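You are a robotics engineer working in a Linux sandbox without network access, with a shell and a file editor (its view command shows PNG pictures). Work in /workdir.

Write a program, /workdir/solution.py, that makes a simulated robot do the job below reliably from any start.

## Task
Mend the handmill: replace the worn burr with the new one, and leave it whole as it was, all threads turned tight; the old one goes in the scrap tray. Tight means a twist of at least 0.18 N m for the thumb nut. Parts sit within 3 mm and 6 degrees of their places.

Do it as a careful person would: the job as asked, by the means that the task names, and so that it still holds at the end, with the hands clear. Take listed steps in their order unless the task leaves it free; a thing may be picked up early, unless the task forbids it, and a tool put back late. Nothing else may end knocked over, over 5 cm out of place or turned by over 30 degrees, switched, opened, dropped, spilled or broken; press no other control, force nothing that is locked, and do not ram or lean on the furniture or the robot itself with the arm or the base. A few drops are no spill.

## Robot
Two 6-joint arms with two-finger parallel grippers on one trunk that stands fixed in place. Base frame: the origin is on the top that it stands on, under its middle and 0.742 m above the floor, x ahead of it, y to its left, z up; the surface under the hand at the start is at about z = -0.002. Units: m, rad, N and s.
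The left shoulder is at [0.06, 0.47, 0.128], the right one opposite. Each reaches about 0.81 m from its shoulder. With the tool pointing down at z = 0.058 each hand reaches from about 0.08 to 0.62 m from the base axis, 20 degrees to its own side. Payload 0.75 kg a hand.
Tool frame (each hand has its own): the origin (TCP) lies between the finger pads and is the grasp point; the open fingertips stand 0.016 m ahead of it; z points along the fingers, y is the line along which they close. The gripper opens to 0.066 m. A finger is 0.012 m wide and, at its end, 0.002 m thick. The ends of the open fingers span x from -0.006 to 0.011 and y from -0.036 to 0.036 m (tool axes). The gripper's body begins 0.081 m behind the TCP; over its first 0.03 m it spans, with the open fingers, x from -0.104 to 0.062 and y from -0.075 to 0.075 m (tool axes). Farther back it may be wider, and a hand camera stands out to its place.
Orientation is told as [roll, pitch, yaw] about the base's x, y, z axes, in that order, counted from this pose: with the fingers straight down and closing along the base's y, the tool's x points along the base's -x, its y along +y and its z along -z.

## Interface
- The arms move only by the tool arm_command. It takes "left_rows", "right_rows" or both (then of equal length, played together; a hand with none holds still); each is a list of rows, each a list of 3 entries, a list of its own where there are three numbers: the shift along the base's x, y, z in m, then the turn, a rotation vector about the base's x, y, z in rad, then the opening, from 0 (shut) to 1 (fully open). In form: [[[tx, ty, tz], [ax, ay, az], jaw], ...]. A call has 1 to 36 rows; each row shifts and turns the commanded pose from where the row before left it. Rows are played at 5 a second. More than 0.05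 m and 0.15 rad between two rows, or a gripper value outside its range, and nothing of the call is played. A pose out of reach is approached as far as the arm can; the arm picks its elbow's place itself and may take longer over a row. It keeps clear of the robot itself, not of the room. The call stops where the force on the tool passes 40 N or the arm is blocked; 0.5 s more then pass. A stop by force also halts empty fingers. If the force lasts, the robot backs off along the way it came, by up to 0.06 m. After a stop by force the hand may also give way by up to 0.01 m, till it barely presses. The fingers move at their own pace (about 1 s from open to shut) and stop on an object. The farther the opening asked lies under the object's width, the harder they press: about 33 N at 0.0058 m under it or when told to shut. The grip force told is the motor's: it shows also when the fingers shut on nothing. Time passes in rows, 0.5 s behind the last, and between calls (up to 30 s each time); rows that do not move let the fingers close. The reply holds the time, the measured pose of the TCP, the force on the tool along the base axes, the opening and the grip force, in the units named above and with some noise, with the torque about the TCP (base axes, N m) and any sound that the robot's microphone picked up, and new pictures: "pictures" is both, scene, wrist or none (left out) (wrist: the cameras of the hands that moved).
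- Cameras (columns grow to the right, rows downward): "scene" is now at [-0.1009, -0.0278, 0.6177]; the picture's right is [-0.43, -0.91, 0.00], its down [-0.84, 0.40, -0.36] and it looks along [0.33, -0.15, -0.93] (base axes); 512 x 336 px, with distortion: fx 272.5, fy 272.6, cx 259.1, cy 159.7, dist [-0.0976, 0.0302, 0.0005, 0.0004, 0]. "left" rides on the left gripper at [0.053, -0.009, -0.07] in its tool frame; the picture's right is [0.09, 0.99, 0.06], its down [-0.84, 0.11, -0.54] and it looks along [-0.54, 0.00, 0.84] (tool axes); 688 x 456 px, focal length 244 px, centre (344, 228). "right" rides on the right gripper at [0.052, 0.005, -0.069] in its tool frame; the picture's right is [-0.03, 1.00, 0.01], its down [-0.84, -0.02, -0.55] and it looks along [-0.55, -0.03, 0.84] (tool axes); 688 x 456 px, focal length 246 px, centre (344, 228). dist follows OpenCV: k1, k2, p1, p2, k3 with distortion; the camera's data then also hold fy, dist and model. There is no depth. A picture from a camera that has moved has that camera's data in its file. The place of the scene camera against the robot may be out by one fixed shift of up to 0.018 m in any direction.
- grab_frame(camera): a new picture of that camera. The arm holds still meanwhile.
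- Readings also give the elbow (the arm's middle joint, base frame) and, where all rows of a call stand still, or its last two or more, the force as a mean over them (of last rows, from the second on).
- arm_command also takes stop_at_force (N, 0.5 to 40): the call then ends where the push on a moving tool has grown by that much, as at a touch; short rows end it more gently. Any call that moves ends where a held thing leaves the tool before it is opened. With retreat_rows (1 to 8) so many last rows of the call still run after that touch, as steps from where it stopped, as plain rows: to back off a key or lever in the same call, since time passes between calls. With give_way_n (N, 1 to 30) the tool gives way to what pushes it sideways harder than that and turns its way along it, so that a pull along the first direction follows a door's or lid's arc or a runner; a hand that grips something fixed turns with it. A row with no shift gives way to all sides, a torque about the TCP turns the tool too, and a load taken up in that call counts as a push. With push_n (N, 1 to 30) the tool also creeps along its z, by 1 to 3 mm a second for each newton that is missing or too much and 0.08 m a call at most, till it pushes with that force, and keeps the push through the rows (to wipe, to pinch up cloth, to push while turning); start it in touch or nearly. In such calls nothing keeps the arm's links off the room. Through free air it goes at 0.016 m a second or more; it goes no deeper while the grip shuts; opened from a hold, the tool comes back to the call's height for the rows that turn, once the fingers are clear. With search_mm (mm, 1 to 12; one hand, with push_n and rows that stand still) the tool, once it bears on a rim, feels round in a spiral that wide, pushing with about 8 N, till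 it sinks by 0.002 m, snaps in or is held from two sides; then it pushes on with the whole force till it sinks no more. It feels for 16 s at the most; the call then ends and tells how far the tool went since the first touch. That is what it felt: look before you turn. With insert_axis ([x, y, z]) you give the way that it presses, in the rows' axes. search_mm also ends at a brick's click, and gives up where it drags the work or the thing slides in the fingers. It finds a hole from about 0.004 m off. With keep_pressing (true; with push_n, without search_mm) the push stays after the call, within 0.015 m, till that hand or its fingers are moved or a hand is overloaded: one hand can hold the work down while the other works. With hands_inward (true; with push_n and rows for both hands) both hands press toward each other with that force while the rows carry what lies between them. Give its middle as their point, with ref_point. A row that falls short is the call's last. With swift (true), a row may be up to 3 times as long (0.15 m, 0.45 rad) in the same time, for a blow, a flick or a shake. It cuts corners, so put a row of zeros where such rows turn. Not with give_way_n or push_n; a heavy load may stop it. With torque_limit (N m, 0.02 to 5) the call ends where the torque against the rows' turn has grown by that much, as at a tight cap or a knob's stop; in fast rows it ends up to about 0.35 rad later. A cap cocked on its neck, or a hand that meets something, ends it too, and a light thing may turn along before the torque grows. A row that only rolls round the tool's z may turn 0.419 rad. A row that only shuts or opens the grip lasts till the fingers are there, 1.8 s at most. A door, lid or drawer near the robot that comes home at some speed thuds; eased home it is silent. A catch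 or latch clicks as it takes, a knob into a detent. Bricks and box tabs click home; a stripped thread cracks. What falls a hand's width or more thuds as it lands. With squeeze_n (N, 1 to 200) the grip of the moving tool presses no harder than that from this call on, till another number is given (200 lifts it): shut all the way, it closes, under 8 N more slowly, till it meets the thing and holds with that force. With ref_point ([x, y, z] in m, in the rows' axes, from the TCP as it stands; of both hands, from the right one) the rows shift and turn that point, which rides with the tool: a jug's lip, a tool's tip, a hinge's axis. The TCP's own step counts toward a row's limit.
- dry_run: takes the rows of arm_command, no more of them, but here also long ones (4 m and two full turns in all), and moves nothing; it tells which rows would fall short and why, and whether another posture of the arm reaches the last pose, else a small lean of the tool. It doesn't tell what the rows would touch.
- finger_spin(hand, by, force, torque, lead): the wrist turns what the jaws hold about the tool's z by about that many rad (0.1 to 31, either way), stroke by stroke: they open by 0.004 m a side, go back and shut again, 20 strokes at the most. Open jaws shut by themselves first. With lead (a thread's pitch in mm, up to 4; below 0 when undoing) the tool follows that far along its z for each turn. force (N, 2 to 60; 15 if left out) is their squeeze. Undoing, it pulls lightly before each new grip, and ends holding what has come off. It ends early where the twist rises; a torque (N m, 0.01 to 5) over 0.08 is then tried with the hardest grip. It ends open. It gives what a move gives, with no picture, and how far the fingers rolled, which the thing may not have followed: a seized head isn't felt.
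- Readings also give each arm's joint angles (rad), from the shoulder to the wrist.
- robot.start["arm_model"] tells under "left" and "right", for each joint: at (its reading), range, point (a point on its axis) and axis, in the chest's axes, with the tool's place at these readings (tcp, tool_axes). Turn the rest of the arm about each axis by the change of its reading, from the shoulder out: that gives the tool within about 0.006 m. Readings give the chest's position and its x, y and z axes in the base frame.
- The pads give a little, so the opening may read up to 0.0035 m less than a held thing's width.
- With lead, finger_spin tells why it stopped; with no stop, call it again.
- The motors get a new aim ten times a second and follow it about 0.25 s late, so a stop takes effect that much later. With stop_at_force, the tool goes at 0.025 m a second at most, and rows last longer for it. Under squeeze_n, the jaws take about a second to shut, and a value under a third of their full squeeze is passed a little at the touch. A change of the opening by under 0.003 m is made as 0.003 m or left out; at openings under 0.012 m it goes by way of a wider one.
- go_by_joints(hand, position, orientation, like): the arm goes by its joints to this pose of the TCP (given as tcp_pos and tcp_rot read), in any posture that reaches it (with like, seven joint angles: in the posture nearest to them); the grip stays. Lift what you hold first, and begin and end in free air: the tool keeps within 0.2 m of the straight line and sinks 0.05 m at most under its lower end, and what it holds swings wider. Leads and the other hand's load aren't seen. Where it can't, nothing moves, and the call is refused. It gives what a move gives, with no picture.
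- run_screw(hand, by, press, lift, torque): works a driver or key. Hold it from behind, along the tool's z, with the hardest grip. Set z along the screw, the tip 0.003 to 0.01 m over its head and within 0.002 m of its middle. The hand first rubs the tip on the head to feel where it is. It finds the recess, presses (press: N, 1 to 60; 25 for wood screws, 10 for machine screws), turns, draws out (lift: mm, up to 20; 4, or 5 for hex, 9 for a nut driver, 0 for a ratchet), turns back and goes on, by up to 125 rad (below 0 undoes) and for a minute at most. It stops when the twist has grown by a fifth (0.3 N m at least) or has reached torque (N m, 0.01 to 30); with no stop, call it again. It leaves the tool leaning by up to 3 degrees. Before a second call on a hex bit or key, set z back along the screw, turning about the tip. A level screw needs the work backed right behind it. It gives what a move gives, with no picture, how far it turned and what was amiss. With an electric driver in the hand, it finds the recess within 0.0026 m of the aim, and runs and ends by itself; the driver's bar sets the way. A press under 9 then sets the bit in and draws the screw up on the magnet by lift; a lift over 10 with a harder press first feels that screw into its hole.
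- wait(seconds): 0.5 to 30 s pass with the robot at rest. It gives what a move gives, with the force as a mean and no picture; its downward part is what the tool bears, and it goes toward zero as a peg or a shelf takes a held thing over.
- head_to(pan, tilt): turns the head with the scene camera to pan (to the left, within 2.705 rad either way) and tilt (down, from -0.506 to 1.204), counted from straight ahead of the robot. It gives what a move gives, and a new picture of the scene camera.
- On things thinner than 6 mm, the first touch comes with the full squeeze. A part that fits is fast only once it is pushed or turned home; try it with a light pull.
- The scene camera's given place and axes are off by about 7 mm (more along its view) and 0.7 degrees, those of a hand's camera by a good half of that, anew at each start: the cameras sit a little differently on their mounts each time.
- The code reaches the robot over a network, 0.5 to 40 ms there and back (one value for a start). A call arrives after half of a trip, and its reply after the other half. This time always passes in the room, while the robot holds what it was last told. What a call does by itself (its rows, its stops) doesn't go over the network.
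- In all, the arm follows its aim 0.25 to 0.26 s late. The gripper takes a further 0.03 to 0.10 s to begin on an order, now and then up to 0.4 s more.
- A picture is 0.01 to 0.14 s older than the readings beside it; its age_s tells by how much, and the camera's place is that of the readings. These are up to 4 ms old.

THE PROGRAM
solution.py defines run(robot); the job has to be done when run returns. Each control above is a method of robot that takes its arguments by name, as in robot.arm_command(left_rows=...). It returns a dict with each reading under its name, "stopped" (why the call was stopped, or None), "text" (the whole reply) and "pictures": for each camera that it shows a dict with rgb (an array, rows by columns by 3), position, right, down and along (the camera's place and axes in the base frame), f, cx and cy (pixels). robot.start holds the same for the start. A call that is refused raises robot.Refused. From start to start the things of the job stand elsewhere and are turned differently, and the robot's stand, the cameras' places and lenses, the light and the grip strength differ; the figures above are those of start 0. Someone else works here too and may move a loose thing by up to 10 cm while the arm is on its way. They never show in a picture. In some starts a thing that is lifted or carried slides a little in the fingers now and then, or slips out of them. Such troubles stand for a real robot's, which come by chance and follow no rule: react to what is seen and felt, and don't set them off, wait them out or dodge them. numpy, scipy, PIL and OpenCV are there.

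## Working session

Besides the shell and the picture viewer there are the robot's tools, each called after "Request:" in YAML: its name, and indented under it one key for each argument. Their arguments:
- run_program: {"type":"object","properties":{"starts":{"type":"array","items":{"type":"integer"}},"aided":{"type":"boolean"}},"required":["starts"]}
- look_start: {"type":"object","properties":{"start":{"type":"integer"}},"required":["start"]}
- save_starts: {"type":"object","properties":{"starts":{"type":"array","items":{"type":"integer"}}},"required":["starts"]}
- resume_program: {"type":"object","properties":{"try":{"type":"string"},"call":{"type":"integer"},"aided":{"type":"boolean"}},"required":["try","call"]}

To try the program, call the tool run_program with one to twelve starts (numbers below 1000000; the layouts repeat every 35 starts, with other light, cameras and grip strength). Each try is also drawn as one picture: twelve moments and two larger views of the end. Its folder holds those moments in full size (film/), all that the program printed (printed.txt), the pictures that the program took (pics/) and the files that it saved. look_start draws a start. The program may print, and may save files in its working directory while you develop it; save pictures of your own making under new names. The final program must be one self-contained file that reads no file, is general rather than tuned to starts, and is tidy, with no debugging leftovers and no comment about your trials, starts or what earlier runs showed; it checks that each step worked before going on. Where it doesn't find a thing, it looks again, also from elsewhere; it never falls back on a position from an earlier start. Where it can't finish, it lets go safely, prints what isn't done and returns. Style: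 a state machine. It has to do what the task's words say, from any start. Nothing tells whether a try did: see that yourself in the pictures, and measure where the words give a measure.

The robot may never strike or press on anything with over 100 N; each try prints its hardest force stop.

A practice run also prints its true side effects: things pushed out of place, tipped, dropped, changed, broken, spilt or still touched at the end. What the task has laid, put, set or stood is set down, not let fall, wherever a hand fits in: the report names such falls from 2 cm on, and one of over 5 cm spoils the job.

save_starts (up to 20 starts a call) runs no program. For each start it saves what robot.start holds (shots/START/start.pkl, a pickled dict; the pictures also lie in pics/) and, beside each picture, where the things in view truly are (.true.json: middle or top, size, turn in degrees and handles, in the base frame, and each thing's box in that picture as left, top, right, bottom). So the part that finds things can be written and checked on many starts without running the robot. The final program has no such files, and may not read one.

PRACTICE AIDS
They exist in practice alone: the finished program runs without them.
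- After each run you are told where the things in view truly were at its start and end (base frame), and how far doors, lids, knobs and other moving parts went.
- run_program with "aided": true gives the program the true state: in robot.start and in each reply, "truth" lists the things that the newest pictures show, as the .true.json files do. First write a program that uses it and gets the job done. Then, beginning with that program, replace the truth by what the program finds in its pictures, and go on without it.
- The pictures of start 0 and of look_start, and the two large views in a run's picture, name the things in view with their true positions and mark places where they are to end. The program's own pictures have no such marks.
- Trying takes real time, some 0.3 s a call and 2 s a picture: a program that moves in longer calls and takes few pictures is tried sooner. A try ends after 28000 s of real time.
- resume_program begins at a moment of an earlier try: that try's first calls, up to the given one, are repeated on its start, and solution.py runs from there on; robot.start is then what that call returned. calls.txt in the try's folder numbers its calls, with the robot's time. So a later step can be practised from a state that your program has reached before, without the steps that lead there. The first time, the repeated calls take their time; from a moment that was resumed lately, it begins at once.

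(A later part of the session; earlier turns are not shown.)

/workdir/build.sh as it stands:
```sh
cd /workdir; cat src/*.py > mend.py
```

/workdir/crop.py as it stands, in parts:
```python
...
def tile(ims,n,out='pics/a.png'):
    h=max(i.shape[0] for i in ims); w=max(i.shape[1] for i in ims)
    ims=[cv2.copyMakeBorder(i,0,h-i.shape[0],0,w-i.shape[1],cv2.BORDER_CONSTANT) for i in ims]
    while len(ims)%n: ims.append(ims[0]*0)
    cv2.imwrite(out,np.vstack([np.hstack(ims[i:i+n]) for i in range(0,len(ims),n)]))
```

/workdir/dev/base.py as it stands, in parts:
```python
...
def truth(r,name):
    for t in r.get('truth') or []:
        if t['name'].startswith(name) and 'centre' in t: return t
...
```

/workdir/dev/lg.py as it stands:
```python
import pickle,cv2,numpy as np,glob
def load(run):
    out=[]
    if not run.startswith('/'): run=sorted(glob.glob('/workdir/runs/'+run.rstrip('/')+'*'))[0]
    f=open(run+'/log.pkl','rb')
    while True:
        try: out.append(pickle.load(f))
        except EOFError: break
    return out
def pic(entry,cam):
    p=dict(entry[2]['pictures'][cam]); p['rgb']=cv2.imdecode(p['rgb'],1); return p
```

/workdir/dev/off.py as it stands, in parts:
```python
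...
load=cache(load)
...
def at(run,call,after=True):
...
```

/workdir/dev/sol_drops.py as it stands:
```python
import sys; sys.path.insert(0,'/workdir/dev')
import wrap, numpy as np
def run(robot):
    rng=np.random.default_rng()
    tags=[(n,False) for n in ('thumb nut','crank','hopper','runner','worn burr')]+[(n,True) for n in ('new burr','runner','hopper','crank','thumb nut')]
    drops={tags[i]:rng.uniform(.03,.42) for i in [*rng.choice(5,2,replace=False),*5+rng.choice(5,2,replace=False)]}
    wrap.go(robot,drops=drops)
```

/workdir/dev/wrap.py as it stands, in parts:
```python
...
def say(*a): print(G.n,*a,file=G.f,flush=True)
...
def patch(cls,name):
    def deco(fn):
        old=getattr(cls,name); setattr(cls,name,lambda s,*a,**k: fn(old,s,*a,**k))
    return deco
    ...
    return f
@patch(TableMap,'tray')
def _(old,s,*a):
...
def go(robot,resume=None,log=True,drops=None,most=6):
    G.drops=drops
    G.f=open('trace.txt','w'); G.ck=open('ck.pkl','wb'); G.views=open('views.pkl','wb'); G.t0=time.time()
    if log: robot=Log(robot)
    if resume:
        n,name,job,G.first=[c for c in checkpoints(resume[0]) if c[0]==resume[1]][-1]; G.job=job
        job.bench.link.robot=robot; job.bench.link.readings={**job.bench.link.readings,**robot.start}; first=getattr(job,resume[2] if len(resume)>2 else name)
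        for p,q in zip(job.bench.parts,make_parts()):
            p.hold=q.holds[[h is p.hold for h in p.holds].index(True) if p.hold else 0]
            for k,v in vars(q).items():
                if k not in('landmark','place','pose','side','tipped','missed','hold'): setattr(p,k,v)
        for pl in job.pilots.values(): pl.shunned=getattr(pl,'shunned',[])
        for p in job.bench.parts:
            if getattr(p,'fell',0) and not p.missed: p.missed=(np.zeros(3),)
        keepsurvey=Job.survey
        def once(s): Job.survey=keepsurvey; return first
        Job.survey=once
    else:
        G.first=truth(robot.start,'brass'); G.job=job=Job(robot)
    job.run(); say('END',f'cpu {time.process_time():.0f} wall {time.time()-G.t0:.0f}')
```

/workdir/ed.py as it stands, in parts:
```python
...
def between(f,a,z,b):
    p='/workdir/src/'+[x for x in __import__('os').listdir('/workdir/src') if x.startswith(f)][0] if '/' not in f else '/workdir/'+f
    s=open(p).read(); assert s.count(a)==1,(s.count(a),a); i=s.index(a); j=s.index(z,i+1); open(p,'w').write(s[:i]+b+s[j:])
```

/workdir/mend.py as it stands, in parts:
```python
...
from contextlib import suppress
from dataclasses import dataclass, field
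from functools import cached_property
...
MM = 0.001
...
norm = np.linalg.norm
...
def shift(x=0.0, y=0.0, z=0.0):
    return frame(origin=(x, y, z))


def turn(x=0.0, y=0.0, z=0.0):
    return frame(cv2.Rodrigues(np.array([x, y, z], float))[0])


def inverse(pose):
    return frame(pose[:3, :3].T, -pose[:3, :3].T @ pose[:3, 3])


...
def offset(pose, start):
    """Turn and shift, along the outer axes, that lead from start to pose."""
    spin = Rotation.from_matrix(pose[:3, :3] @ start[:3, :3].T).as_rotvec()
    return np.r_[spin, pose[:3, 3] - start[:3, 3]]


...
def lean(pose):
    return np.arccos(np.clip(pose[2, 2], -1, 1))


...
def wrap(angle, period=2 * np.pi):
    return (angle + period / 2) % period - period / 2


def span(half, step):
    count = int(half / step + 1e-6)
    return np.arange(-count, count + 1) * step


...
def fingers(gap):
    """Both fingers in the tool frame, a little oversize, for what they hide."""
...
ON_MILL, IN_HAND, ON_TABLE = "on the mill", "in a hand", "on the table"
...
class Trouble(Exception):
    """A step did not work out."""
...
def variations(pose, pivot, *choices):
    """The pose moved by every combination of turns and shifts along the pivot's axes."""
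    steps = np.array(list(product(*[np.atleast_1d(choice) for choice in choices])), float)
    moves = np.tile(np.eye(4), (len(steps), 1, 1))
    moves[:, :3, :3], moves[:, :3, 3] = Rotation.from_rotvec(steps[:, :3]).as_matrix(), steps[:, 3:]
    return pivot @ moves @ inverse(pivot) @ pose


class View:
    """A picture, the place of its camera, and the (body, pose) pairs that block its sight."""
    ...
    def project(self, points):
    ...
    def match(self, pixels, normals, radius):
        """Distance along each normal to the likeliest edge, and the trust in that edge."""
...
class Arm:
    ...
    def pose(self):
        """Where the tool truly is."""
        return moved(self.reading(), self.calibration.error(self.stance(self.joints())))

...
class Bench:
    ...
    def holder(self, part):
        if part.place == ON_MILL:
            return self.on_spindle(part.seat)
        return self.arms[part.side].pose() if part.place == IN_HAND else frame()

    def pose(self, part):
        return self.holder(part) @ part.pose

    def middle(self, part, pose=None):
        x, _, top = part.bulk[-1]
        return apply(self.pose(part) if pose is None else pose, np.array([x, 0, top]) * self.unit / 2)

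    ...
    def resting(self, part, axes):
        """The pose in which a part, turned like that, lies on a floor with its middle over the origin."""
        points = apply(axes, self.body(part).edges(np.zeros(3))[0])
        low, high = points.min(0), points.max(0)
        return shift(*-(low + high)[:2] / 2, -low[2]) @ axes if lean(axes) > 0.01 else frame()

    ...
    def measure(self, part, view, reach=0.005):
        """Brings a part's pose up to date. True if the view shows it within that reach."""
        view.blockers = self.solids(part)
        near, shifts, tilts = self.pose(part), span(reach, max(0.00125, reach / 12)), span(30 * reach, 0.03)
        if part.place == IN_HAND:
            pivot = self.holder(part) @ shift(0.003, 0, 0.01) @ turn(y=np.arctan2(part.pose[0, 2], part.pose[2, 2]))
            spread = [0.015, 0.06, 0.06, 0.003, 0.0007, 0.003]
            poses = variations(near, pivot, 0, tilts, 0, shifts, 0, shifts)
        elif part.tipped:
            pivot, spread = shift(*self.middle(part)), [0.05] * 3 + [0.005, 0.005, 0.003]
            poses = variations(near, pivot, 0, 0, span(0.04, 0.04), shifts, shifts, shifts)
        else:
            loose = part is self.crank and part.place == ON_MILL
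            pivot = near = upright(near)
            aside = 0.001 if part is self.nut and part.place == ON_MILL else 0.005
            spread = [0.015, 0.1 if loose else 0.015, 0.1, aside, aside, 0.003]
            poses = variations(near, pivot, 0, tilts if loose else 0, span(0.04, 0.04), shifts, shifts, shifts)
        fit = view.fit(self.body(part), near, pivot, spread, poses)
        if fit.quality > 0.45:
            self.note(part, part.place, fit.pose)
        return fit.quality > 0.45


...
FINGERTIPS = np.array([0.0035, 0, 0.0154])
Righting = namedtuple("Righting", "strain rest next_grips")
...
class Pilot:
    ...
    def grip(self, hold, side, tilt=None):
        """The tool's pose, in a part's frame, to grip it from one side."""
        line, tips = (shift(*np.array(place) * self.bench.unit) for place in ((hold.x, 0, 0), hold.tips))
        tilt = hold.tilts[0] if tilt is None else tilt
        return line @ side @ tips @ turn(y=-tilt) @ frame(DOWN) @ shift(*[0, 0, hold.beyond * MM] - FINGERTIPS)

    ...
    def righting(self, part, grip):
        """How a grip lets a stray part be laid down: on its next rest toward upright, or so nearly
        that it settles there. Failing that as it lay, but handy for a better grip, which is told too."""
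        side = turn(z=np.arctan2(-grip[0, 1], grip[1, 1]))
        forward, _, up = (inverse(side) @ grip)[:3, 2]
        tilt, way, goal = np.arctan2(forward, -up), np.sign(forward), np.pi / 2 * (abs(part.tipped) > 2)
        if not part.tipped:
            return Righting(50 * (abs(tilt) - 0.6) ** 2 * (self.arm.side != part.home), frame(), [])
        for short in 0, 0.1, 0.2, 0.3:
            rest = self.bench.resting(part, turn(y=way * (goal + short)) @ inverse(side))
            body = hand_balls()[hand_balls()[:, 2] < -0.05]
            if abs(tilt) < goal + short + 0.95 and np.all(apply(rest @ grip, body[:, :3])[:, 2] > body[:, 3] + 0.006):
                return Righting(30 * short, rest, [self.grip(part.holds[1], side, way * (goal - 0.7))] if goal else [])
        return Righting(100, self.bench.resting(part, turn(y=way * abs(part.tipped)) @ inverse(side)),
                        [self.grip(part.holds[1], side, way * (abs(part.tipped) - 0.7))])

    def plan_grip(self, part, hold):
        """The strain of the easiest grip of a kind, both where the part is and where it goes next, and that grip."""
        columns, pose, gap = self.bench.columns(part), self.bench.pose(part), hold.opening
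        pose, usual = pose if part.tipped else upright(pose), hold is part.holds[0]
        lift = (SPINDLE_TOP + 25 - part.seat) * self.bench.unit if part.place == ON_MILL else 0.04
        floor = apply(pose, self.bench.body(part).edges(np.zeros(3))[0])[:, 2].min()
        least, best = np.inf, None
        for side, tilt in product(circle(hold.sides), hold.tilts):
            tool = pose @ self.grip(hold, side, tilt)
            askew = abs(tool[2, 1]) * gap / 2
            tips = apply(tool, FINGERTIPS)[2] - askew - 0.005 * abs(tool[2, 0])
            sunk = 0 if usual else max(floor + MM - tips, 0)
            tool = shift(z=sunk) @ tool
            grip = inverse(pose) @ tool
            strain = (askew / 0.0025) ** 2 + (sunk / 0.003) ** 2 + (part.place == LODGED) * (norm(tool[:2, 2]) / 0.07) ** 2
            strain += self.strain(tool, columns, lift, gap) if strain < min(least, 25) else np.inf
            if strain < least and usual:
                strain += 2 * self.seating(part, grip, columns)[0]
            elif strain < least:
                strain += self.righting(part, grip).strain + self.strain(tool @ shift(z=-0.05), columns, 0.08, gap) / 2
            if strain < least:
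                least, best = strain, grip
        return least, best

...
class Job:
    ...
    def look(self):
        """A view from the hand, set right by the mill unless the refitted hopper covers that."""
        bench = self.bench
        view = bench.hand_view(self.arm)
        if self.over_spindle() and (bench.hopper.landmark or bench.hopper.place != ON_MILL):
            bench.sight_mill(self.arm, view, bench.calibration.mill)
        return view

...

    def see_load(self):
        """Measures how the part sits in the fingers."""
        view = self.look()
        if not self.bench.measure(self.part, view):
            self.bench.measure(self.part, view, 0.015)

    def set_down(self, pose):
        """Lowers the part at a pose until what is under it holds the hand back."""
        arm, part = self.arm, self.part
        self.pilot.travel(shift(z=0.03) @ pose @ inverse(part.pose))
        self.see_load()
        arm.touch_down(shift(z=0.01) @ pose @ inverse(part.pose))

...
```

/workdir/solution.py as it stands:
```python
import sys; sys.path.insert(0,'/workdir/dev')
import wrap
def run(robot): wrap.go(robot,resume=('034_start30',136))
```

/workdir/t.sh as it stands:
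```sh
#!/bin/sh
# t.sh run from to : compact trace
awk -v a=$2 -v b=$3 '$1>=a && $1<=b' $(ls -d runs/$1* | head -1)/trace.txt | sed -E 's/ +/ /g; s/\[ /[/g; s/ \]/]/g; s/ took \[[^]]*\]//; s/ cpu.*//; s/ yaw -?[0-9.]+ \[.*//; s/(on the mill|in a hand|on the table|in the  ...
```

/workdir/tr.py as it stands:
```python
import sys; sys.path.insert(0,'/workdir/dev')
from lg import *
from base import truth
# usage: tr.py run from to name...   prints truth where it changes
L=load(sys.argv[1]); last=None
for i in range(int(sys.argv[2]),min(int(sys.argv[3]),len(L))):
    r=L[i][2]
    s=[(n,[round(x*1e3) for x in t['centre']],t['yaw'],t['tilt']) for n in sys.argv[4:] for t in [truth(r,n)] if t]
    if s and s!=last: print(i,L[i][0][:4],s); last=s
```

View /workdir/pics/a.png

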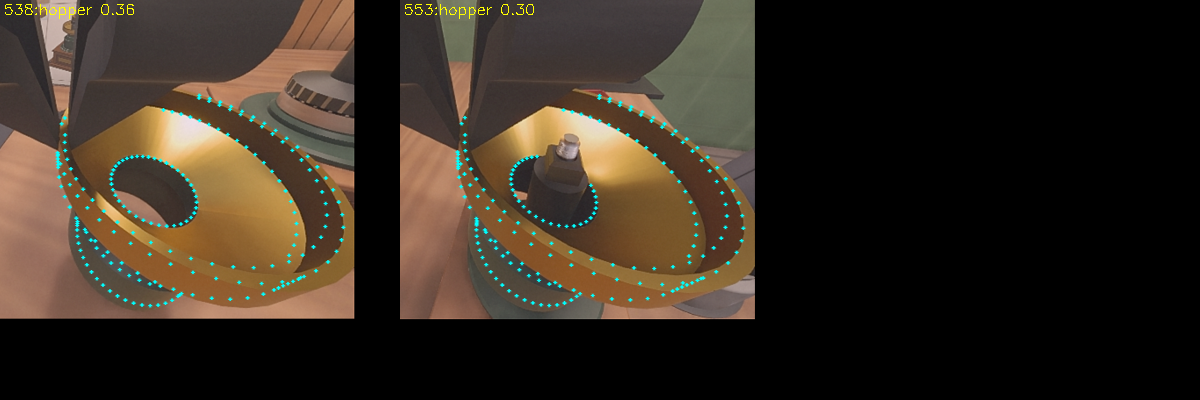

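```bash
cd /workdir && cat > /tmp/e.py <<'E'
import sys; sys.path.insert(0,'/workdir'); from ed import *
between('e','''        near, shifts, tilts = self.pose(part)''','''        elif part.tipped:''','''        near, shifts = self.pose(part), span(reach, max(0.00125, reach / 12))
        tilts = span(min(30 * reach, 0.75), 0.03)
        if part.place == IN_HAND:
            tool = self.holder(part)
            pivot = tool @ shift(0.003, 0, 0.01) @ turn(y=np.arctan2(-tool[2, 0], -tool[2, 2]))
            spread = np.array([3, 12, 12, 0.6, 0.14, 0.6]) * reach
            poses = variations(near, pivot, span(0.12 * (reach > 0.005), 0.04), tilts, 0,
                               span(min(reach, 0.009), 0.00125), 0, np.arange(-0.005, reach, 0.00125))
''')
E
python3 /tmp/e.py; sh build.sh; cat > /tmp/c.py <<'E'
import sys,time; sys.path.insert(0,'/workdir/dev')
from off import *
old=View.fit
def fit(s,*a,**k):
    f=old(s,*a,**k); Q.append(round(float(f.quality),2)); return f
View.fit=fit
for run,c in eval(sys.argv[1]):
    job,b,v=at(run,c,False); part=job.part; Q=[]; t0=time.time(); p0=part.pose
    ok=any(b.measure(part,v,r) for r in (.005,.015,.045))
    t=truth(load(run)[c][2],{'thumb nut':'thumb','hopper':'brass'}.get(part.name,part.name))
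    print(run,c,part.name,part.place,Q,offset(part.pose,p0)*1e3,round(np.degrees(lean(b.pose(part)))),t and t['tilt'],round(time.time()-t0))
E
export OMP_NUM_THREADS=1 OPENBLAS_NUM_THREADS=1; python3 /tmp/c.py "[('037',248),('037',251),('037',83),('034_start32',538),('034_start32',545),('034_start32',553)]" > /tmp/o1 & python3 /tmp/c.py "[('032_start33',487),('032_start30',151),('032_start31',126),('032_start34',191),('034_start3',226)]"; wait; cat /tmp/o1
```

```text
032_start33 487 hopper in a hand [0.23, 0.86] [-89.9 -27.1  63.3   4.8   9.    2.9] 7 7 1
032_start30 151 thumb nut in a hand [0.31, 0.42, 0.41] [0. 0. 0. 0. 0. 0.] 89 150 2
032_start31 126 thumb nut in a hand [0.52] [  6.  -18.4  10.1  -1.7  -0.2   2.1] 177 179 0
032_start34 191 crank in a hand [0.35, 0.89] [ -7.5 389.9  -2.8  -3.1   0.1  37.4] 19 19 1
034_start3 226 hopper in a hand [0.22, 0.87] [-73.6   4.2  10.6   3.2   6.7  10.9] 4 4 1
037 248 runner in a hand [0.35, 0.36, 0.61] [130.8  -3.9 248.6  14.    0.4  32. ] 1 1 4
037 251 runner in a hand [0.31, 0.31, 0.61] [-111.3   -4.4 -203.5   14.1    0.1   32.1] 3 3 4
037 83 thumb nut in a hand [0.34, 0.62] [  1.3 573.2 -22.5   4.5   0.1   2.9] 35 36 1
034_start32 538 hopper in a hand [0.25, 0.88] [-93.3 -25.6  72.8   5.2   9.7   3.2] 7 7 1
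034_start32 545 hopper in a hand [0.2, 0.91] [-94.1 -27.   75.4   5.1   9.8   3.3] 7 7 1
034_start32 553 hopper in a hand [0.2, 0.86] [-96.4 -26.3  72.7   5.2  10.    3.3] 7 7 1
```

```bash
cd /workdir && cat > /tmp/e.py <<'E'
import sys; sys.path.insert(0,'/workdir'); from ed import *
between('f','    def see_load(self):','    def set_down(','''    def see_load(self):
        """Measures how the part sits in the fingers. If it has slid far, its hold is no longer the usual one."""
        part, view = self.part, self.look()
        any(self.bench.measure(part, view, reach) for reach in (0.005, 0.015, 0.045))
        slide = offset(part.pose @ self.grip @ shift(*FINGERTIPS), shift(*FINGERTIPS))
        if abs(slide[1]) > 0.4 or norm(slide[3:]) > 9 * MM:
            part.hold, self.grip = replace(part.hold), inverse(part.pose)
            raise Trouble(f"the {part.name} has slid in the fingers")

''')
sub('a','import dataclass, field','import dataclass, field, replace')
sub('e','''        if not part.tipped:
            return Righting(''','''        if not part.tipped and abs(tilt) < 1.2:
            return Righting(''')
between('e','''        return Righting(100,''','    def plan_grip(','''        lying = abs(part.tipped) or part.rests[1]
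        return Righting(100, self.bench.resting(part, turn(y=way * lying) @ inverse(side)),
                        [self.grip(part.holds[1], side, way * (lying - 0.7))])

''')
sub('dev/wrap.py','''@patch(TableMap,'tray')''','''@patch(Job,'see_load')
def _(old,s):
    g=s.grip
    try: old(s)
    finally: say('   slide',s.part.name,offset(s.part.pose@g@shift(*FINGERTIPS),shift(*FINGERTIPS))*1e3)
@patch(TableMap,'tray')''')
sub('dev/wrap.py','''p.hold=q.holds[[h is p.hold for h in p.holds].index(True) if p.hold else 0]''','''p.hold=next((g for g,h in zip(q.holds,p.holds) if h is p.hold),p.hold)''')
sub('dev/off.py','''p.hold=q.holds[[h is p.hold for h in p.holds].index(True) if p.hold else 0]''','''p.hold=next((g for g,h in zip(q.holds,p.holds) if h is p.hold),p.hold)''')
E
python3 /tmp/e.py; sh build.sh; ./t.sh 034_start3 285 313 | sed -E 's/ d \[[^]]*\]//' | grep -v -E ' mill |settle' | cut -c1-140; python3 tr.py 034_start3 255 313 'scrap tray' | cut -c1-100
```

```text
286 worn burr q0.69 [-0. -0. -0.1] r[-0. 0.1 -0.4] ERR [-0. 0. 0.6] yaw -1 tilt 0/0
288 shut 0.0517 32.0
288 LIFT worn burr clock 554.1
289 push [-16.9 5.8 -3.9 1.3 0.1 -8.9] F [0.9 0.7 -4.8] h 193.7
292 worn burr q0.72 [9.7 0. 17.4] r[-178.8 38.5 1.6] ERR [0.7 0.4 0.3] yaw -1 tilt 1/0
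292 SCRAP worn burr clock 561.4
292 face right 0.064 -0.296
296 tray [68. -280. 15.3] r[0. 0. 87.1]
299 worn burr q0.74 [10. 0. 17.1] r[-179.5 39. 0.7] ERR [0.9 -1.4 0.1] yaw -0 tilt 1/1
301 push [2.1 -0.3 4.2 0.1 -0. 0.3] F [-1.4 0.9 0.3] h 9.7
302 push [-3.3 -3.5 0.3 0. -0.4 -0.5] F [-0.3 -1.6 0.1] h 6.2
303 push [3.8 -1.3 0.4 0.1 -0.1 0.7] F [-1.6 -1.6 4.1] h 4.9
304 push [6.8 -2.2 -0. 0. 0.3 3.] F [-3.7 -4.5 15.9] h 4.7
305 push [0. -0. -0. 0.1 -0.1 0.1] F [-0.9 0.1 0.4] h 4.8
305 RELEASE worn burr clock 586.1
306 push [-0. -0. -0. -0. 0.1 -0.] F [-0.8 0.5 -0.1] h 4.8
308 CHECK worn burr clock 589.9
309 worn burr q0.81 [69. -274.4 1.2] r[0.5 0.3 164.7] ERR [0.6 -1.9 0.8] yaw -0 tilt 1/0
309 face right 0.068 -0.28
313 tray [68. -288. 15.3] r[0. 0. 82.5]
313 CHOOSE worn burr clock 601.3
313 APPROACH new burr clock 601.3
255 arm_ [('scrap tray', [63, -291, 9], -95.0, 0)]
303 arm_ [('scrap tray', [63, -290, 9], -95.0, 0)]
307 arm_ [('scrap tray', [64, -283, 9], -96.0, 0)]
```

```bash
cd /workdir && cp dev/sol_drops.py solution.py && cp -r src /tmp/src_038 && python3 -c "import mend"
```

```text
(no output)
```

Request:
run_program:
  starts: [62,64,38,40,44,45,46,36]
  aided: true

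```text
start 62: the program ran to its end; ended at 434 s after 177 calls; force stops 0; side effects: none; picture: runs/038_start62/film.png
truly, at the start (base frame, m): new burr middle [0.224, -0.129, 0.002], turned 10.0 degrees; runner with its shaft middle [0.188, 0.061, 0.129], turned -84.0 degrees; brass hopper middle [0.188, 0.061, 0.109], turned -84.0 degrees; crank middle [0.193, 0.019, 0.179], turned -84.0 degrees; thumb nut middle [0.188, 0.061, 0.182], turned -178.0 degrees; scrap tray top [0.121, -0.283, 0.0], turned -74.0 degrees; leaflet middle [0.475, 0.335, 0.132], turned -85.0 degrees; scrap tray middle [0.121, -0.283, 0.007], turned -74.0 degrees; sealed herb jar middle [0.584, -0.105, 0.068], turned -80.0 degrees; sealed herb jar middle [0.59, -0.306, 0.068], turned -115.0 degrees
truly, at the end (base frame, m): new burr middle [0.224, -0.129, 0.002], turned 10.0 degrees; runner with its shaft middle [0.188, 0.061, 0.129], turned -84.0 degrees; brass hopper middle [0.188, 0.061, 0.109], turned -84.0 degrees; crank middle [0.192, 0.019, 0.178], turned -84.0 degrees; thumb nut middle [0.183, 0.188, 0.004], turned 135.0 degrees; scrap tray top [0.121, -0.283, 0.0], turned -74.0 degrees; leaflet middle [0.475, 0.335, 0.132], turned -85.0 degrees; scrap tray middle [0.121, -0.283, 0.007], turned -74.0 degrees
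(test drop) ('thumb nut', False)
Trouble: the thumb nut slipped out of the fingers.
Not done: putting the thumb nut on the table; it is on the table.
Not done: putting the crank on the table; it is on the mill.
Not done: putting the hopper on the table; it is on the mill.
Not done: putting the runner on the table; it is on the mill.
Not done: putting the worn burr in the scrap tray; it is on the mill.
Not done: putting the new burr on the mill; it is on the table.
Not done: putting the runner on the mill; it is on the mill.
Not done: putting the hopper on the mill; it is on the mill.
Not done: putting the crank on the mill; it is on the mill.
Not done: putting the thumb nut on the mill; it is on the table.

start 64: the program ran to its end; ended at 1171 s after 655 calls; force stops 1, the hardest at 40 N; side effects: none; picture: runs/038_start64/film.png
truly, at the start (base frame, m): new burr middle [0.365, -0.06, 0.0], turned -128.0 degrees; runner with its shaft middle [0.173, 0.051, 0.127], turned -85.0 degrees; brass hopper middle [0.173, 0.051, 0.107], turned -85.0 degrees; crank middle [0.177, 0.009, 0.177], turned -85.0 degrees; thumb nut middle [0.173, 0.051, 0.181], turned -86.0 degrees; scrap tray top [0.245, -0.353, -0.002], turned -58.0 degrees; leaflet middle [0.404, 0.323, 0.129], turned -83.0 degrees; sealed herb jar middle [0.557, -0.138, 0.066], turned -62.0 degrees; scrap tray middle [0.245, -0.353, 0.005], turned -58.0 degrees; sealed herb jar middle [0.567, -0.3, 0.066], turned -59.0 degrees
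truly, at the end (base frame, m): runner with its shaft middle [0.173, 0.05, 0.127], turned 94.0 degrees; brass hopper middle [0.173, 0.05, 0.107], turned -87.0 degrees; crank middle [0.176, 0.01, 0.18], turned -87.0 degrees; thumb nut middle [0.173, 0.051, 0.178], turned -12.0 degrees; worn burr middle [0.241, -0.355, 0.004], turned 165.0 degrees; scrap tray top [0.245, -0.353, -0.002], turned -58.0 degrees; leaflet middle [0.404, 0.323, 0.129], turned -83.0 degrees; scrap tray middle [0.245, -0.353, 0.005], turned -58.0 degrees
Trouble: the thumb nut has slid in the fingers.
(test drop) ('runner', False)
Trouble: the runner slipped out of the fingers.
(test drop) ('worn burr', False)
Trouble: the worn burr slipped out of the fingers.
Trouble: the new burr is not where it was.
(test drop) ('runner', True)
Trouble: the runner slipped out of the fingers.
(test drop) ('thumb nut', True)
Trouble: the thumb nut slipped out of the fingers.
Trouble: the left arm was held up: stopped in row 4 (left hand): the force on the tool passed its limit at 40 N (the readings are from after the stop); the commanded pose is now the measured one.
The thumb nut took a twist of 0.32 N m.
The handmill is mended.

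start 38: the program ran to its end; ended at 1756 s after 414 calls; force stops 0; side effects: none; picture: runs/038_start38/film.png
truly, at the start (base frame, m): new burr middle [0.22, -0.175, 0.005], turned 123.0 degrees; runner with its shaft middle [0.172, 0.054, 0.125], turned -85.0 degrees; brass hopper middle [0.172, 0.054, 0.106], turned -85.0 degrees; crank middle [0.175, 0.016, 0.176], turned -85.0 degrees; thumb nut middle [0.172, 0.054, 0.174], turned -85.0 degrees; scrap tray top [0.063, -0.291, 0.002], turned -95.0 degrees; leaflet middle [0.351, 0.312, 0.14], turned -81.0 degrees; sealed herb jar middle [0.581, -0.134, 0.073], turned -47.0 degrees; sealed herb jar middle [0.581, -0.283, 0.073], turned -80.0 degrees; scrap tray middle [0.063, -0.291, 0.009], turned -95.0 degrees; sealed herb jar middle [0.577, -0.408, 0.073], turned -34.0 degrees
truly, at the end (base frame, m): new burr middle [0.22, -0.175, 0.005], turned 123.0 degrees; runner with its shaft middle [0.172, 0.054, 0.125], turned -143.0 degrees; brass hopper middle [0.172, 0.054, 0.106], turned -85.0 degrees; crank middle [0.141, 0.03, 0.175], turned -142.0 degrees; thumb nut middle [0.181, 0.47, 0.013], turned 148.0 degrees; scrap tray top [0.063, -0.291, 0.002], turned -95.0 degrees; leaflet middle [0.351, 0.312, 0.14], turned -81.0 degrees; scrap tray middle [0.063, -0.291, 0.009], turned -95.0 degrees
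(test drop) ('thumb nut', False)
Trouble: the thumb nut slipped out of the fingers.
Trouble: there is no way to grip the thumb nut.
Trouble: there is no way to grip the thumb nut.
Trouble: there is no way to grip the thumb nut.
Trouble: there is no way to grip the thumb nut.
Trouble: the thumb nut is not where it was.
Trouble: there is no way to grip the thumb nut.
Trouble: there is no way to grip the thumb nut.
Trouble: there is no way to grip the thumb nut.
Not done: putting the thumb nut on the table; it is not found.
Not done: putting the crank on the table; it is on the mill.
Not done: putting the hopper on the table; it is on the mill.
Not done: putting the runner on the table; it is on the mill.
Not done: putting the worn burr in the scrap tray; it is on the mill.
Not done: putting the new burr on the mill; it is on the table.
Not done: putting the runner on the mill; it is on the mill.
Not done: putting the hopper on the mill; it is on the mill.
Not done: putting the crank on the mill; it is on the mill.
Not done: putting the thumb nut on the mill; it is not found.

start 40: the program ran to its end; ended at 1502 s after 359 calls; force stops 0; side effects: none; picture: runs/038_start40/film.png
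truly, at the start (base frame, m): new burr middle [0.148, -0.167, 0.005], turned 56.0 degrees; runner with its shaft middle [0.2, 0.046, 0.127], turned -94.0 degrees; brass hopper middle [0.2, 0.046, 0.108], turned -94.0 degrees; crank middle [0.197, 0.007, 0.179], turned -94.0 degrees; thumb nut middle [0.2, 0.046, 0.176], turned -94.0 degrees; scrap tray top [0.076, -0.285, 0.003], turned -89.0 degrees; leaflet middle [0.469, 0.243, 0.14], turned -77.0 degrees; sealed herb jar middle [0.527, -0.231, 0.07], turned -117.0 degrees; sealed herb jar middle [0.51, -0.351, 0.07], turned -49.0 degrees; scrap tray middle [0.076, -0.285, 0.01], turned -89.0 degrees; sealed herb jar middle [0.508, -0.472, 0.07], turned -106.0 degrees
truly, at the end (base frame, m): new burr middle [0.148, -0.167, 0.005], turned 56.0 degrees; runner with its shaft middle [0.2, 0.046, 0.127], turned -135.0 degrees; brass hopper middle [0.2, 0.046, 0.108], turned -93.0 degrees; crank middle [0.007, -0.11, 0.008], turned 36.0 degrees; thumb nut middle [0.199, 0.332, 0.007], turned 152.0 degrees; scrap tray top [0.076, -0.285, 0.003], turned -89.0 degrees; leaflet middle [0.469, 0.243, 0.14], turned -77.0 degrees; scrap tray middle [0.076, -0.285, 0.01], turned -89.0 degrees; sealed herb jar middle [0.51, -0.351, 0.07], turned -49.0 degrees; sealed herb jar middle [0.508, -0.472, 0.07], turned -106.0 degrees; sealed herb jar middle [0.527, -0.231, 0.07], turned -117.0 degrees
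(test drop) ('thumb nut', False)
Trouble: the thumb nut slipped out of the fingers.
(test drop) ('crank', False)
Trouble: the crank slipped out of the fingers.
Trouble: the crank is not where it was.
Trouble: the crank is not where it was.
Trouble: the right arm was held up: out of reach.
Trouble: the right arm was held up: out of reach.
Trouble: the right arm was held up: out of reach.
Trouble: the right arm was held up: out of reach.
Trouble: the right arm was held up: out of reach.
Trouble: the right arm was held up: out of reach.
Not done: putting the crank on the table; it is on the table.
Not done: putting the hopper on the table; it is on the mill.
Not done: putting the runner on the table; it is on the mill.
Not done: putting the worn burr in the scrap tray; it is on the mill.
Not done: putting the new burr on the mill; it is on the table.
Not done: putting the runner on the mill; it is on the mill.
Not done: putting the hopper on the mill; it is on the mill.
Not done: putting the crank on the mill; it is on the table.
Not done: putting the thumb nut on the mill; it is on the table.

start 44: the program ran to its end; ended at 1619 s after 903 calls; force stops 0; side effects: none; picture: runs/038_start44/film.png
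truly, at the start (base frame, m): new burr middle [0.041, -0.261, 0.003], turned 120.0 degrees; runner with its shaft middle [0.187, 0.062, 0.125], turned -87.0 degrees; brass hopper middle [0.187, 0.062, 0.106], turned -87.0 degrees; crank middle [0.189, 0.022, 0.176], turned -87.0 degrees; thumb nut middle [0.187, 0.062, 0.176], turned -128.0 degrees; scrap tray top [0.205, -0.163, 0.0], turned 175.0 degrees; scrap tray middle [0.205, -0.163, 0.007], turned 175.0 degrees; leaflet middle [0.482, 0.288, 0.121], turned -91.0 degrees; sealed herb jar middle [0.545, -0.15, 0.069], turned -97.0 degrees; sealed herb jar middle [0.547, -0.288, 0.069], turned -78.0 degrees; sealed herb jar middle [0.548, -0.447, 0.069], turned -18.0 degrees
truly, at the end (base frame, m): runner with its shaft middle [0.187, 0.062, 0.125], turned 75.0 degrees; brass hopper middle [0.187, 0.062, 0.106], turned -177.0 degrees; crank middle [0.181, 0.023, 0.177], turned -100.0 degrees; thumb nut middle [0.187, 0.062, 0.175], turned 84.0 degrees; worn burr middle [0.205, -0.165, 0.007], turned 121.0 degrees; scrap tray top [0.204, -0.163, 0.0], turned 175.0 degrees; leaflet middle [0.482, 0.288, 0.121], turned -91.0 degrees; scrap tray middle [0.204, -0.163, 0.007], turned 175.0 degrees; sealed herb jar middle [0.548, -0.447, 0.069], turned -18.0 degrees; sealed herb jar middle [0.547, -0.288, 0.069], turned -78.0 degrees
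Trouble: the thumb nut slipped out of the fingers.
Trouble: the left arm was held up: stopped in row 33 (left hand): the held thing left the tool; the commanded pose is now the measured one.
(test drop) ('crank', False)
Trouble: the crank slipped out of the fingers.
(test drop) ('runner', False)
Trouble: the runner slipped out of the fingers.
Trouble: the new burr slipped out of the fingers.
(test drop) ('new burr', True)
Trouble: the new burr slipped out of the fingers.
Trouble: the runner is not where it was.
(test drop) ('hopper', True)
Trouble: the hopper slipped out of the fingers.
The thumb nut took a twist of 0.36 N m.
Trouble: the crank did not stay where it was put.
Trouble: the crank did not stay where it was put.
Trouble: the crank did not stay where it was put.
Trouble: the crank is not on its seat.
Trouble: the crank did not stay where it was put.
Trouble: the crank did not stay where it was put.
Trouble: the crank did not stay where it was put.
Trouble: the crank did not stay where it was put.
Trouble: the crank did not stay where it was put.
Not done: putting the crank on the mill; it is not found.
Not done: putting the thumb nut on the mill; it is on the mill.

start 45: the program ran to its end; ended at 1180 s after 630 calls; force stops 0; side effects: quern burr old was dropped, not set down; picture: runs/038_start45/film.png
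truly, at the start (base frame, m): new burr middle [0.129, -0.173, -0.002], turned 94.0 degrees; runner with its shaft middle [0.195, 0.096, 0.126], turned -85.0 degrees; brass hopper middle [0.195, 0.096, 0.106], turned -85.0 degrees; crank middle [0.198, 0.056, 0.18], turned -85.0 degrees; thumb nut middle [0.195, 0.096, 0.178], turned -85.0 degrees; scrap tray top [0.328, -0.102, -0.005], turned -121.0 degrees; scrap tray middle [0.328, -0.102, 0.002], turned -121.0 degrees; leaflet middle [0.401, 0.392, 0.116], turned -81.0 degrees; sealed herb jar middle [0.564, -0.086, 0.061], turned -135.0 degrees; sealed herb jar middle [0.563, -0.246, 0.061], turned -49.0 degrees
truly, at the end (base frame, m): runner with its shaft middle [0.195, 0.096, 0.126], turned -85.0 degrees; brass hopper middle [0.196, 0.096, 0.106], turned -86.0 degrees; crank middle [0.198, 0.055, 0.18], turned -87.0 degrees; thumb nut middle [0.195, 0.096, 0.178], turned -43.0 degrees; worn burr middle [0.331, -0.097, 0.002], turned -28.0 degrees; scrap tray top [0.328, -0.103, -0.005], turned -123.0 degrees; leaflet middle [0.401, 0.392, 0.116], turned -81.0 degrees
(test drop) ('thumb nut', False)
Trouble: the thumb nut slipped out of the fingers.
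(test drop) ('worn burr', False)
Trouble: the worn burr slipped out of the fingers.
Trouble: the worn burr slipped out of the fingers.
(test drop) ('new burr', True)
Trouble: the new burr slipped out of the fingers.
(test drop) ('crank', True)
Trouble: the crank slipped out of the fingers.
The thumb nut took a twist of 0.32 N m.
The handmill is mended.

start 46: the program ran to its end; ended at 538 s after 201 calls; force stops 0; side effects: none; picture: runs/038_start46/film.png
truly, at the start (base frame, m): new burr middle [0.216, -0.125, 0.001], turned -10.0 degrees; runner with its shaft middle [0.192, 0.041, 0.123], turned -89.0 degrees; brass hopper middle [0.192, 0.041, 0.104], turned -89.0 degrees; crank middle [0.192, 0.002, 0.174], turned -89.0 degrees; thumb nut middle [0.192, 0.041, 0.172], turned -89.0 degrees; scrap tray top [0.173, -0.305, -0.002], turned -97.0 degrees; leaflet middle [0.434, 0.389, 0.119], turned -72.0 degrees; scrap tray middle [0.173, -0.305, 0.005], turned -97.0 degrees; sealed herb jar middle [0.556, -0.178, 0.067], turned -66.0 degrees; sealed herb jar middle [0.576, -0.325, 0.067], turned -84.0 degrees; sealed herb jar middle [0.547, -0.433, 0.067], turned -73.0 degrees
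truly, at the end (base frame, m): new burr middle [0.216, -0.125, 0.001], turned -10.0 degrees; runner with its shaft middle [0.191, 0.042, 0.123], turned -75.0 degrees; brass hopper middle [0.192, 0.041, 0.104], turned -89.0 degrees; crank middle [0.202, 0.002, 0.171], turned -75.0 degrees; thumb nut middle [0.284, 0.14, 0.002], turned -151.0 degrees; scrap tray top [0.173, -0.305, -0.002], turned -97.0 degrees; leaflet middle [0.434, 0.389, 0.119], turned -72.0 degrees; scrap tray middle [0.173, -0.305, 0.005], turned -97.0 degrees; sealed herb jar middle [0.547, -0.433, 0.067], turned -73.0 degrees
(test drop) ('thumb nut', False)
Trouble: the thumb nut slipped out of the fingers.
Not done: putting the thumb nut on the table; it is on the table.
Not done: putting the crank on the table; it is on the mill.
Not done: putting the hopper on the table; it is on the mill.
Not done: putting the runner on the table; it is on the mill.
Not done: putting the worn burr in the scrap tray; it is on the mill.
Not done: putting the new burr on the mill; it is on the table.
Not done: putting the runner on the mill; it is on the mill.
Not done: putting the hopper on the mill; it is on the mill.
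Not done: putting the crank on the mill; it is on the mill.
Not done: putting the thumb nut on the mill; it is on the table.

start 36: the program ran to its end; ended at 1484 s after 819 calls; force stops 0; side effects: none; picture: runs/038_start36/film.png
truly, at the start (base frame, m): new burr middle [0.355, -0.324, 0.004], turned -52.0 degrees; runner with its shaft middle [0.149, 0.002, 0.125], turned -83.0 degrees; brass hopper middle [0.149, 0.002, 0.106], turned -83.0 degrees; crank middle [0.154, -0.036, 0.176], turned -83.0 degrees; thumb nut middle [0.149, 0.002, 0.174], turned -83.0 degrees; scrap tray top [0.248, -0.15, 0.001], turned 95.0 degrees; leaflet middle [0.347, 0.38, 0.124], turned -72.0 degrees; sealed herb jar middle [0.511, -0.353, 0.07], turned -41.0 degrees; sealed herb jar middle [0.562, -0.497, 0.07], turned -56.0 degrees; scrap tray middle [0.248, -0.15, 0.008], turned 95.0 degrees; sealed herb jar middle [0.544, -0.169, 0.07], turned -96.0 degrees
truly, at the end (base frame, m): runner with its shaft middle [0.15, 0.002, 0.125], turned -83.0 degrees; brass hopper middle [0.149, 0.001, 0.106], turned -66.0 degrees; crank middle [0.154, -0.036, 0.176], turned -85.0 degrees; thumb nut middle [0.149, 0.002, 0.174], turned 53.0 degrees; worn burr middle [0.245, -0.151, 0.007], turned -75.0 degrees; scrap tray top [0.248, -0.15, 0.001], turned 95.0 degrees; leaflet middle [0.347, 0.382, 0.124], turned -72.0 degrees; sealed herb jar middle [0.511, -0.353, 0.07], turned -41.0 degrees; scrap tray middle [0.248, -0.15, 0.008], turned 95.0 degrees
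(test drop) ('crank', False)
Trouble: the crank slipped out of the fingers.
(test drop) ('hopper', False)
Trouble: the hopper slipped out of the fingers.
(test drop) ('runner', True)
Trouble: the runner slipped out of the fingers.
(test drop) ('thumb nut', True)
Trouble: the thumb nut slipped out of the fingers.
Trouble: the thumb nut has not caught its thread.
Trouble: the thumb nut has not caught its thread.
Trouble: the thumb nut has not caught its thread.
The thumb nut took a twist of 0.33 N m.
The handmill is mended.
```

```bash
cd /workdir; for s in 62 46; do ./t.sh 038_start$s 0 9999 | sed -E 's/ d \[[^]]*\]//' | awk '/DROP/{f=1} f' | grep -v -E ' mill |push|settle|cand.*\[\] ' | tail -62 | head -20 | cut -c1-140; echo; done
```

```text
97 DROP ('thumb nut', False) 0.1260830326877624
98 RECOVER thumb nut clock 245.3
100 SEEK thumb nut clock 248.2
106 lodged 0.5 [214.3 49.1 141.9] 35 ([0.183, 0.188, 0.004], 180)
106 face left 0.196 0.149
108 cand thumb nut [(0.61, array([189. , 185.2, -13.1]), 0), (0.2, array([240.8, 129. , -5.7]), 0)] ([0.183, 0.188, 0.004], 180)
108 cand thumb nut [(0.68, array([189.8, 184.5, 3.9]), 179), (0.67, array([189.8, 184.5, 3.8]), 179)] ([0.183, 0.188, 0.004], 180)
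108 APPROACH thumb nut clock 271.4
113 thumb nut q0.52 [186.8 185. 3.3] r[-175.4 0.4 70.1] ERR [-1. -0.4 -7.1] yaw -5 tilt 175/180
113 turned over True 0.79
113 APPROACH thumb nut clock 285.1
118 thumb nut q0.69 [189.7 184.7 -13.5] r[0.2 -0.3 70.1] ERR [2.5 -0.9 -8.1] yaw -5 tilt 0/180
118 turned over True 0.73
118 APPROACH thumb nut clock 296.9
123 thumb nut q0.53 [186.5 185. 3.4] r[-175.4 0.5 70.2] ERR [-1.4 -0.4 -7.] yaw -5 tilt 175/180
123 turned over True 0.78
123 APPROACH thumb nut clock 308.5
128 thumb nut q0.72 [189.6 184.7 -14.] r[0. -0.2 70.2] ERR [2.4 -0.9 -8.7] yaw -5 tilt 0/180
128 turned over True 0.77
128 APPROACH thumb nut clock 319.8

115 SEEK thumb nut clock 279.6
115 face left 0.224 0.246
117 cand thumb nut [(0.28, array([277.2, 154.6, -8.4]), 0), (0.25, array([283.7, 144.4, -8.4]), 0)] ([0.284, 0.14, 0.002], 180)
117 cand thumb nut [(0.47, array([286.2, 139.3, 4.6]), 85), (0.44, array([288. , 136.6, 1.8]), 178)] ([0.284, 0.14, 0.002], 180)
119 face left 0.287 0.143
121 cand thumb nut [(0.52, array([284.5, 142.3, -13.3]), 0)] ([0.284, 0.14, 0.002], 180)
121 cand thumb nut [(0.56, array([285. , 140.4, 1.6]), 178), (0.56, array([285.1, 140.2, 1.3]), 179)] ([0.284, 0.14, 0.002], 180)
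121 cand thumb nut [(0.56, array([285. , 140.4, 1.6]), 178), (0.56, array([285.1, 140.2, 1.3]), 179)] ([0.284, 0.14, 0.002], 180)
121 face left 0.318 -0.029
123 face left 0.497 0.368
127 cand thumb nut [(0.32, array([587.9, 426.3, -9.7]), 0), (0.25, array([583.9, 442.4, -9.]), 0)] ([0.284, 0.14, 0.002], 180)
130 cand thumb nut [(0.43, array([286.6, 140.8, -1.8]), 0)] ([0.284, 0.14, 0.002], 180)
130 face left 0.287 0.141
132 cand thumb nut [(0.56, array([284.4, 141.7, -14.1]), 0)] ([0.284, 0.14, 0.002], 180)
132 cand thumb nut [(0.59, array([285.3, 139.9, 0.8]), 178), (0.57, array([285. , 140.1, 1.4]), 178)] ([0.284, 0.14, 0.002], 180)
132 cand thumb nut [(0.59, array([285.3, 139.9, 0.8]), 178), (0.57, array([285. , 140.1, 1.4]), 178)] ([0.284, 0.14, 0.002], 180)
132 face left 0.312 0.045
134 cand thumb nut [(0.61, array([282. , 143.5, -17.6]), 0), (0.59, array([282.1, 143.4, -17.5]), 0)] ([0.284, 0.14, 0.002], 180)
134 cand thumb nut [(0.35, array([227. , 106.3, 12.4]), 94), (0.31, array([246. , 107.2, 16.6]), 94)] ([0.284, 0.14, 0.002], 180)
134 APPROACH thumb nut clock 367.6
```

```bash
cd /workdir && cat o.py; ./t.sh 038_start46 134 150 | sed -E 's/ d \[[^]]*\]//' | grep -E 'q0|turned'; grep -h -B1 'turned over' runs/03[4-8]*/trace.txt | grep -c 'thumb nut'; cat > /tmp/z.py <<'E'
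import sys; sys.path.insert(0,'/workdir/dev')
from off import *; from crop import tile
ims=[]
for run,c in eval(sys.argv[1]):
    job,b,v=at(run,c); u=v.project(b.middle(b.nut)).astype(int); im=np.pad(v.rgb[...,::-1],((60,60),(60,60),(0,0)))[u[1]+10:u[1]+110,u[0]+10:u[0]+110]
    im=cv2.resize(im.astype(np.uint8),None,fx=3,fy=3,interpolation=cv2.INTER_CUBIC); t=truth(load(run)[c][2],'thumb'); cv2.putText(im,f"{run[-2:]} {c} {t and t['tilt']}",(3,14),0,.5,(0,255,255)); ims.append(im)
tile(ims,5,'/workdir/pics/a.png')
E
python3 /tmp/z.py "[('038_start62',108),('038_start62',113),('038_start62',118),('038_start46',138),('038_start46',143)]"
```

```text
import sys; sys.path.insert(0,'/workdir/dev')
from lg import *; from crop import tile
# usage: o.py run cols size idx:tag ...   (outline overlays; tag '-' prefix = no dots)
run=sorted(glob.glob('/workdir/runs/'+sys.argv[1]+'*'))[0]; L=load(run); V=[]; f=open(run+'/views.pkl','rb')
while True:
    try: V.append(pickle.load(f))
    except EOFError: break
S=int(sys.argv[3]); ims=[]
for a in sys.argv[4:]:
    i,tag=a.split(':'); i=int(i); v=[x for x in V if x[0]==i and tag.lstrip('-') in x[1]][-1]; px=v[3]
    j=i
    while not L[j][2].get('pictures'): j-=1
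    im=pic(L[j],list(L[j][2]['pictures'])[0])['rgb'][:,:,::-1]; c=(px.max(0)+px.min(0))/2; h=(px.max(0)-px.min(0)).max()*0.7; k=S/2/h
    M=np.array([[-k,0,S/2+k*c[0]],[0,-k,S/2+k*c[1]]]); im=cv2.warpAffine((255*(im/255)**0.8).astype(np.uint8),M,(S,S),flags=cv2.INTER_CUBIC)
    for p in (px@M[:,:2].T+M[:,2]) if tag[0]!='-' else []: cv2.circle(im,tuple(np.rint(p*8).astype(int)),10,(255,255,0),-1,cv2.LINE_AA,3)
    cv2.putText(im,f'{a} {v[2]:.2f}',(3,14),0,0.5,(0,255,255)); ims.append(im)
tile(ims,int(sys.argv[2]),'/workdir/pics/a.png')
138 thumb nut q0.56 [283.3 140.1 -16.2] r[0.4 0.1 -14.3] ERR [-1. -1.8 -8.2] yaw -13 tilt 0/180
138 turned over True 0.59
143 thumb nut q0.57 [282.2 144.4 0.5] r[-179. 3.9 -14.3] ERR [-2.6 2.8 -6.6] yaw -13 tilt 176/180
143 turned over True 0.79
148 thumb nut q0.57 [283.2 141.7 -14.6] r[-0.6 -0.1 -14.2] ERR [-1.1 -0.1 -6.6] yaw -13 tilt 1/180
148 turned over True 0.65
42
```

View /workdir/pics/a.png

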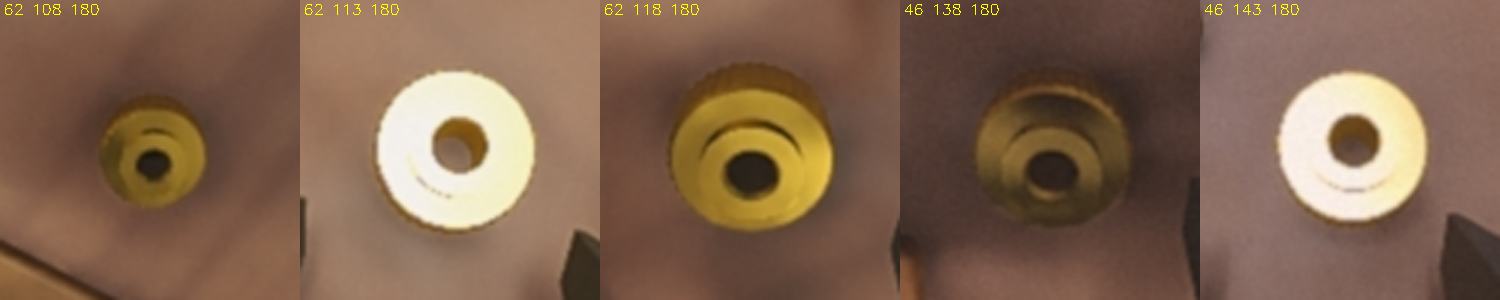

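```bash
cd /workdir && ./t.sh 038_start64 0 9999 | sed -E 's/ d \[[^]]*\]//' | grep -v ' mill ' | grep -B7 RECOVER | grep -B7 -A1 -E 'slide.*|force on|burr q0.[0-4]' | cut -c1-135 | awk '/RECOVER/{n++} n==0||n==3||n>=6' | head -40; grep -h slide runs/038*/trace.txt | python3 -c "
import sys,re,numpy as np,collections
T=collections.defaultdict(list)
for l in sys.stdin:
    m=re.match(r'\d+ +slide (.*?) \[(.*)\]',l); d=np.array(m[2].split(),float); T[m[1]].append((round(np.linalg.norm(d[3:]),1),round(abs(d[1]))))
for k,v in T.items(): print(k,len(v),sorted([float(x[0]) for x in v])[::-1][:7],sorted([x[1] for x in v])[::-1][:7])"
```

```text
91 screw False q6 2.802 twist -0.04 gap 0.0281 [1.5 -0.2 13.7] [-1.5 4.8 0.9]
92 push [4.6 -5.3 3.1 1. 0.3 -2.9] F [-0.4 0.7 -4.] h 180.0
92 LIFT thumb nut clock 238.9
93 push [6.3 -10.4 2. 2.2 0.6 -1.4] F [-1.9 5.1 -3.3] h 201.6
94 settle 1 [4.3 -10.3 2. 2.1 0.2 -1.]
95 thumb nut q0.64 [2.7 -0.1 29.4] r[-179. 1.6 30.] ERR [-0.3 -1.1 0.3] yaw -14 tilt 2/3
95 slide thumb nut [1.2 33.6 0.4 0.6 -0.1 10.4]
273 RECOVER worn burr clock 513.4
--
312 worn burr q0.70 [248.4 -355.1 -2.7] r[0.9 0.6 75.1] ERR [2.2 1.5 -0.6] yaw 0 tilt 1/0
312 face right 0.248 -0.356
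315 tray [252. -356. 11.6] r[0. 0. -59.6]
315 CHOOSE worn burr clock 583.5
315 APPROACH new burr clock 583.5
319 new burr q0.05 [371.1 -60.4 -6.9] r[-0. -0.1 52.3] ERR [66.7 50.1 -0.8] yaw 0 tilt 0/0
319 new burr q0.15 [371.1 -60.4 -6.9] r[-0. -0.1 52.3] ERR [66.7 50.1 -0.8] yaw 0 tilt 0/0
516 RECOVER thumb nut clock 901.4
--
538 slide thumb nut [-2.4 10.4 3.1 2.1 0.3 -0.5]
538 MOUNT thumb nut clock 952.5
542 settle 1 [2.3 -0.6 0.7 0.1 0.1 0.5]
543 thumb nut q0.60 [4.1 0.2 18.6] r[-180. -0.3 165.2] ERR [0.2 2.2 -3.4] yaw 1 tilt 0/1
543 slide thumb nut [1.3 5.6 2.8 2.1 0.2 -0.4]
547 settle 4 [-1.8 -0.2 -3.2 -0.3 -0.3 -0.6]
548 ! ['stopped in row 4 (left hand): the force on the tool passed its limit at 40 N (the readings are from after the stop); the comman
548 RECOVER thumb nut clock 970.4
thumb nut 43 [10.4, 8.1, 7.1, 7.1, 5.5, 5.0, 4.8] [115, 113, 110, 107, 94, 89, 59]
crank 25 [4.2, 4.2, 4.1, 4.1, 4.0, 4.0, 3.7] [107, 106, 104, 98, 98, 54, 45]
hopper 27 [6.8, 6.7, 2.3, 1.6, 1.6, 1.5, 1.5] [190, 139, 35, 35, 19, 18, 6]
runner 23 [3.4, 2.7, 2.4, 2.1, 2.0, 1.6, 1.6] [34, 31, 30, 28, 28, 21, 21]
worn burr 10 [6.5, 3.5, 2.3, 1.8, 1.6, 1.5, 0.9] [46, 14, 12, 8, 7, 7, 4]
new burr 14 [1.1, 1.0, 0.9, 0.8, 0.7, 0.6, 0.6] [14, 13, 13, 13, 12, 10, 9]
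```

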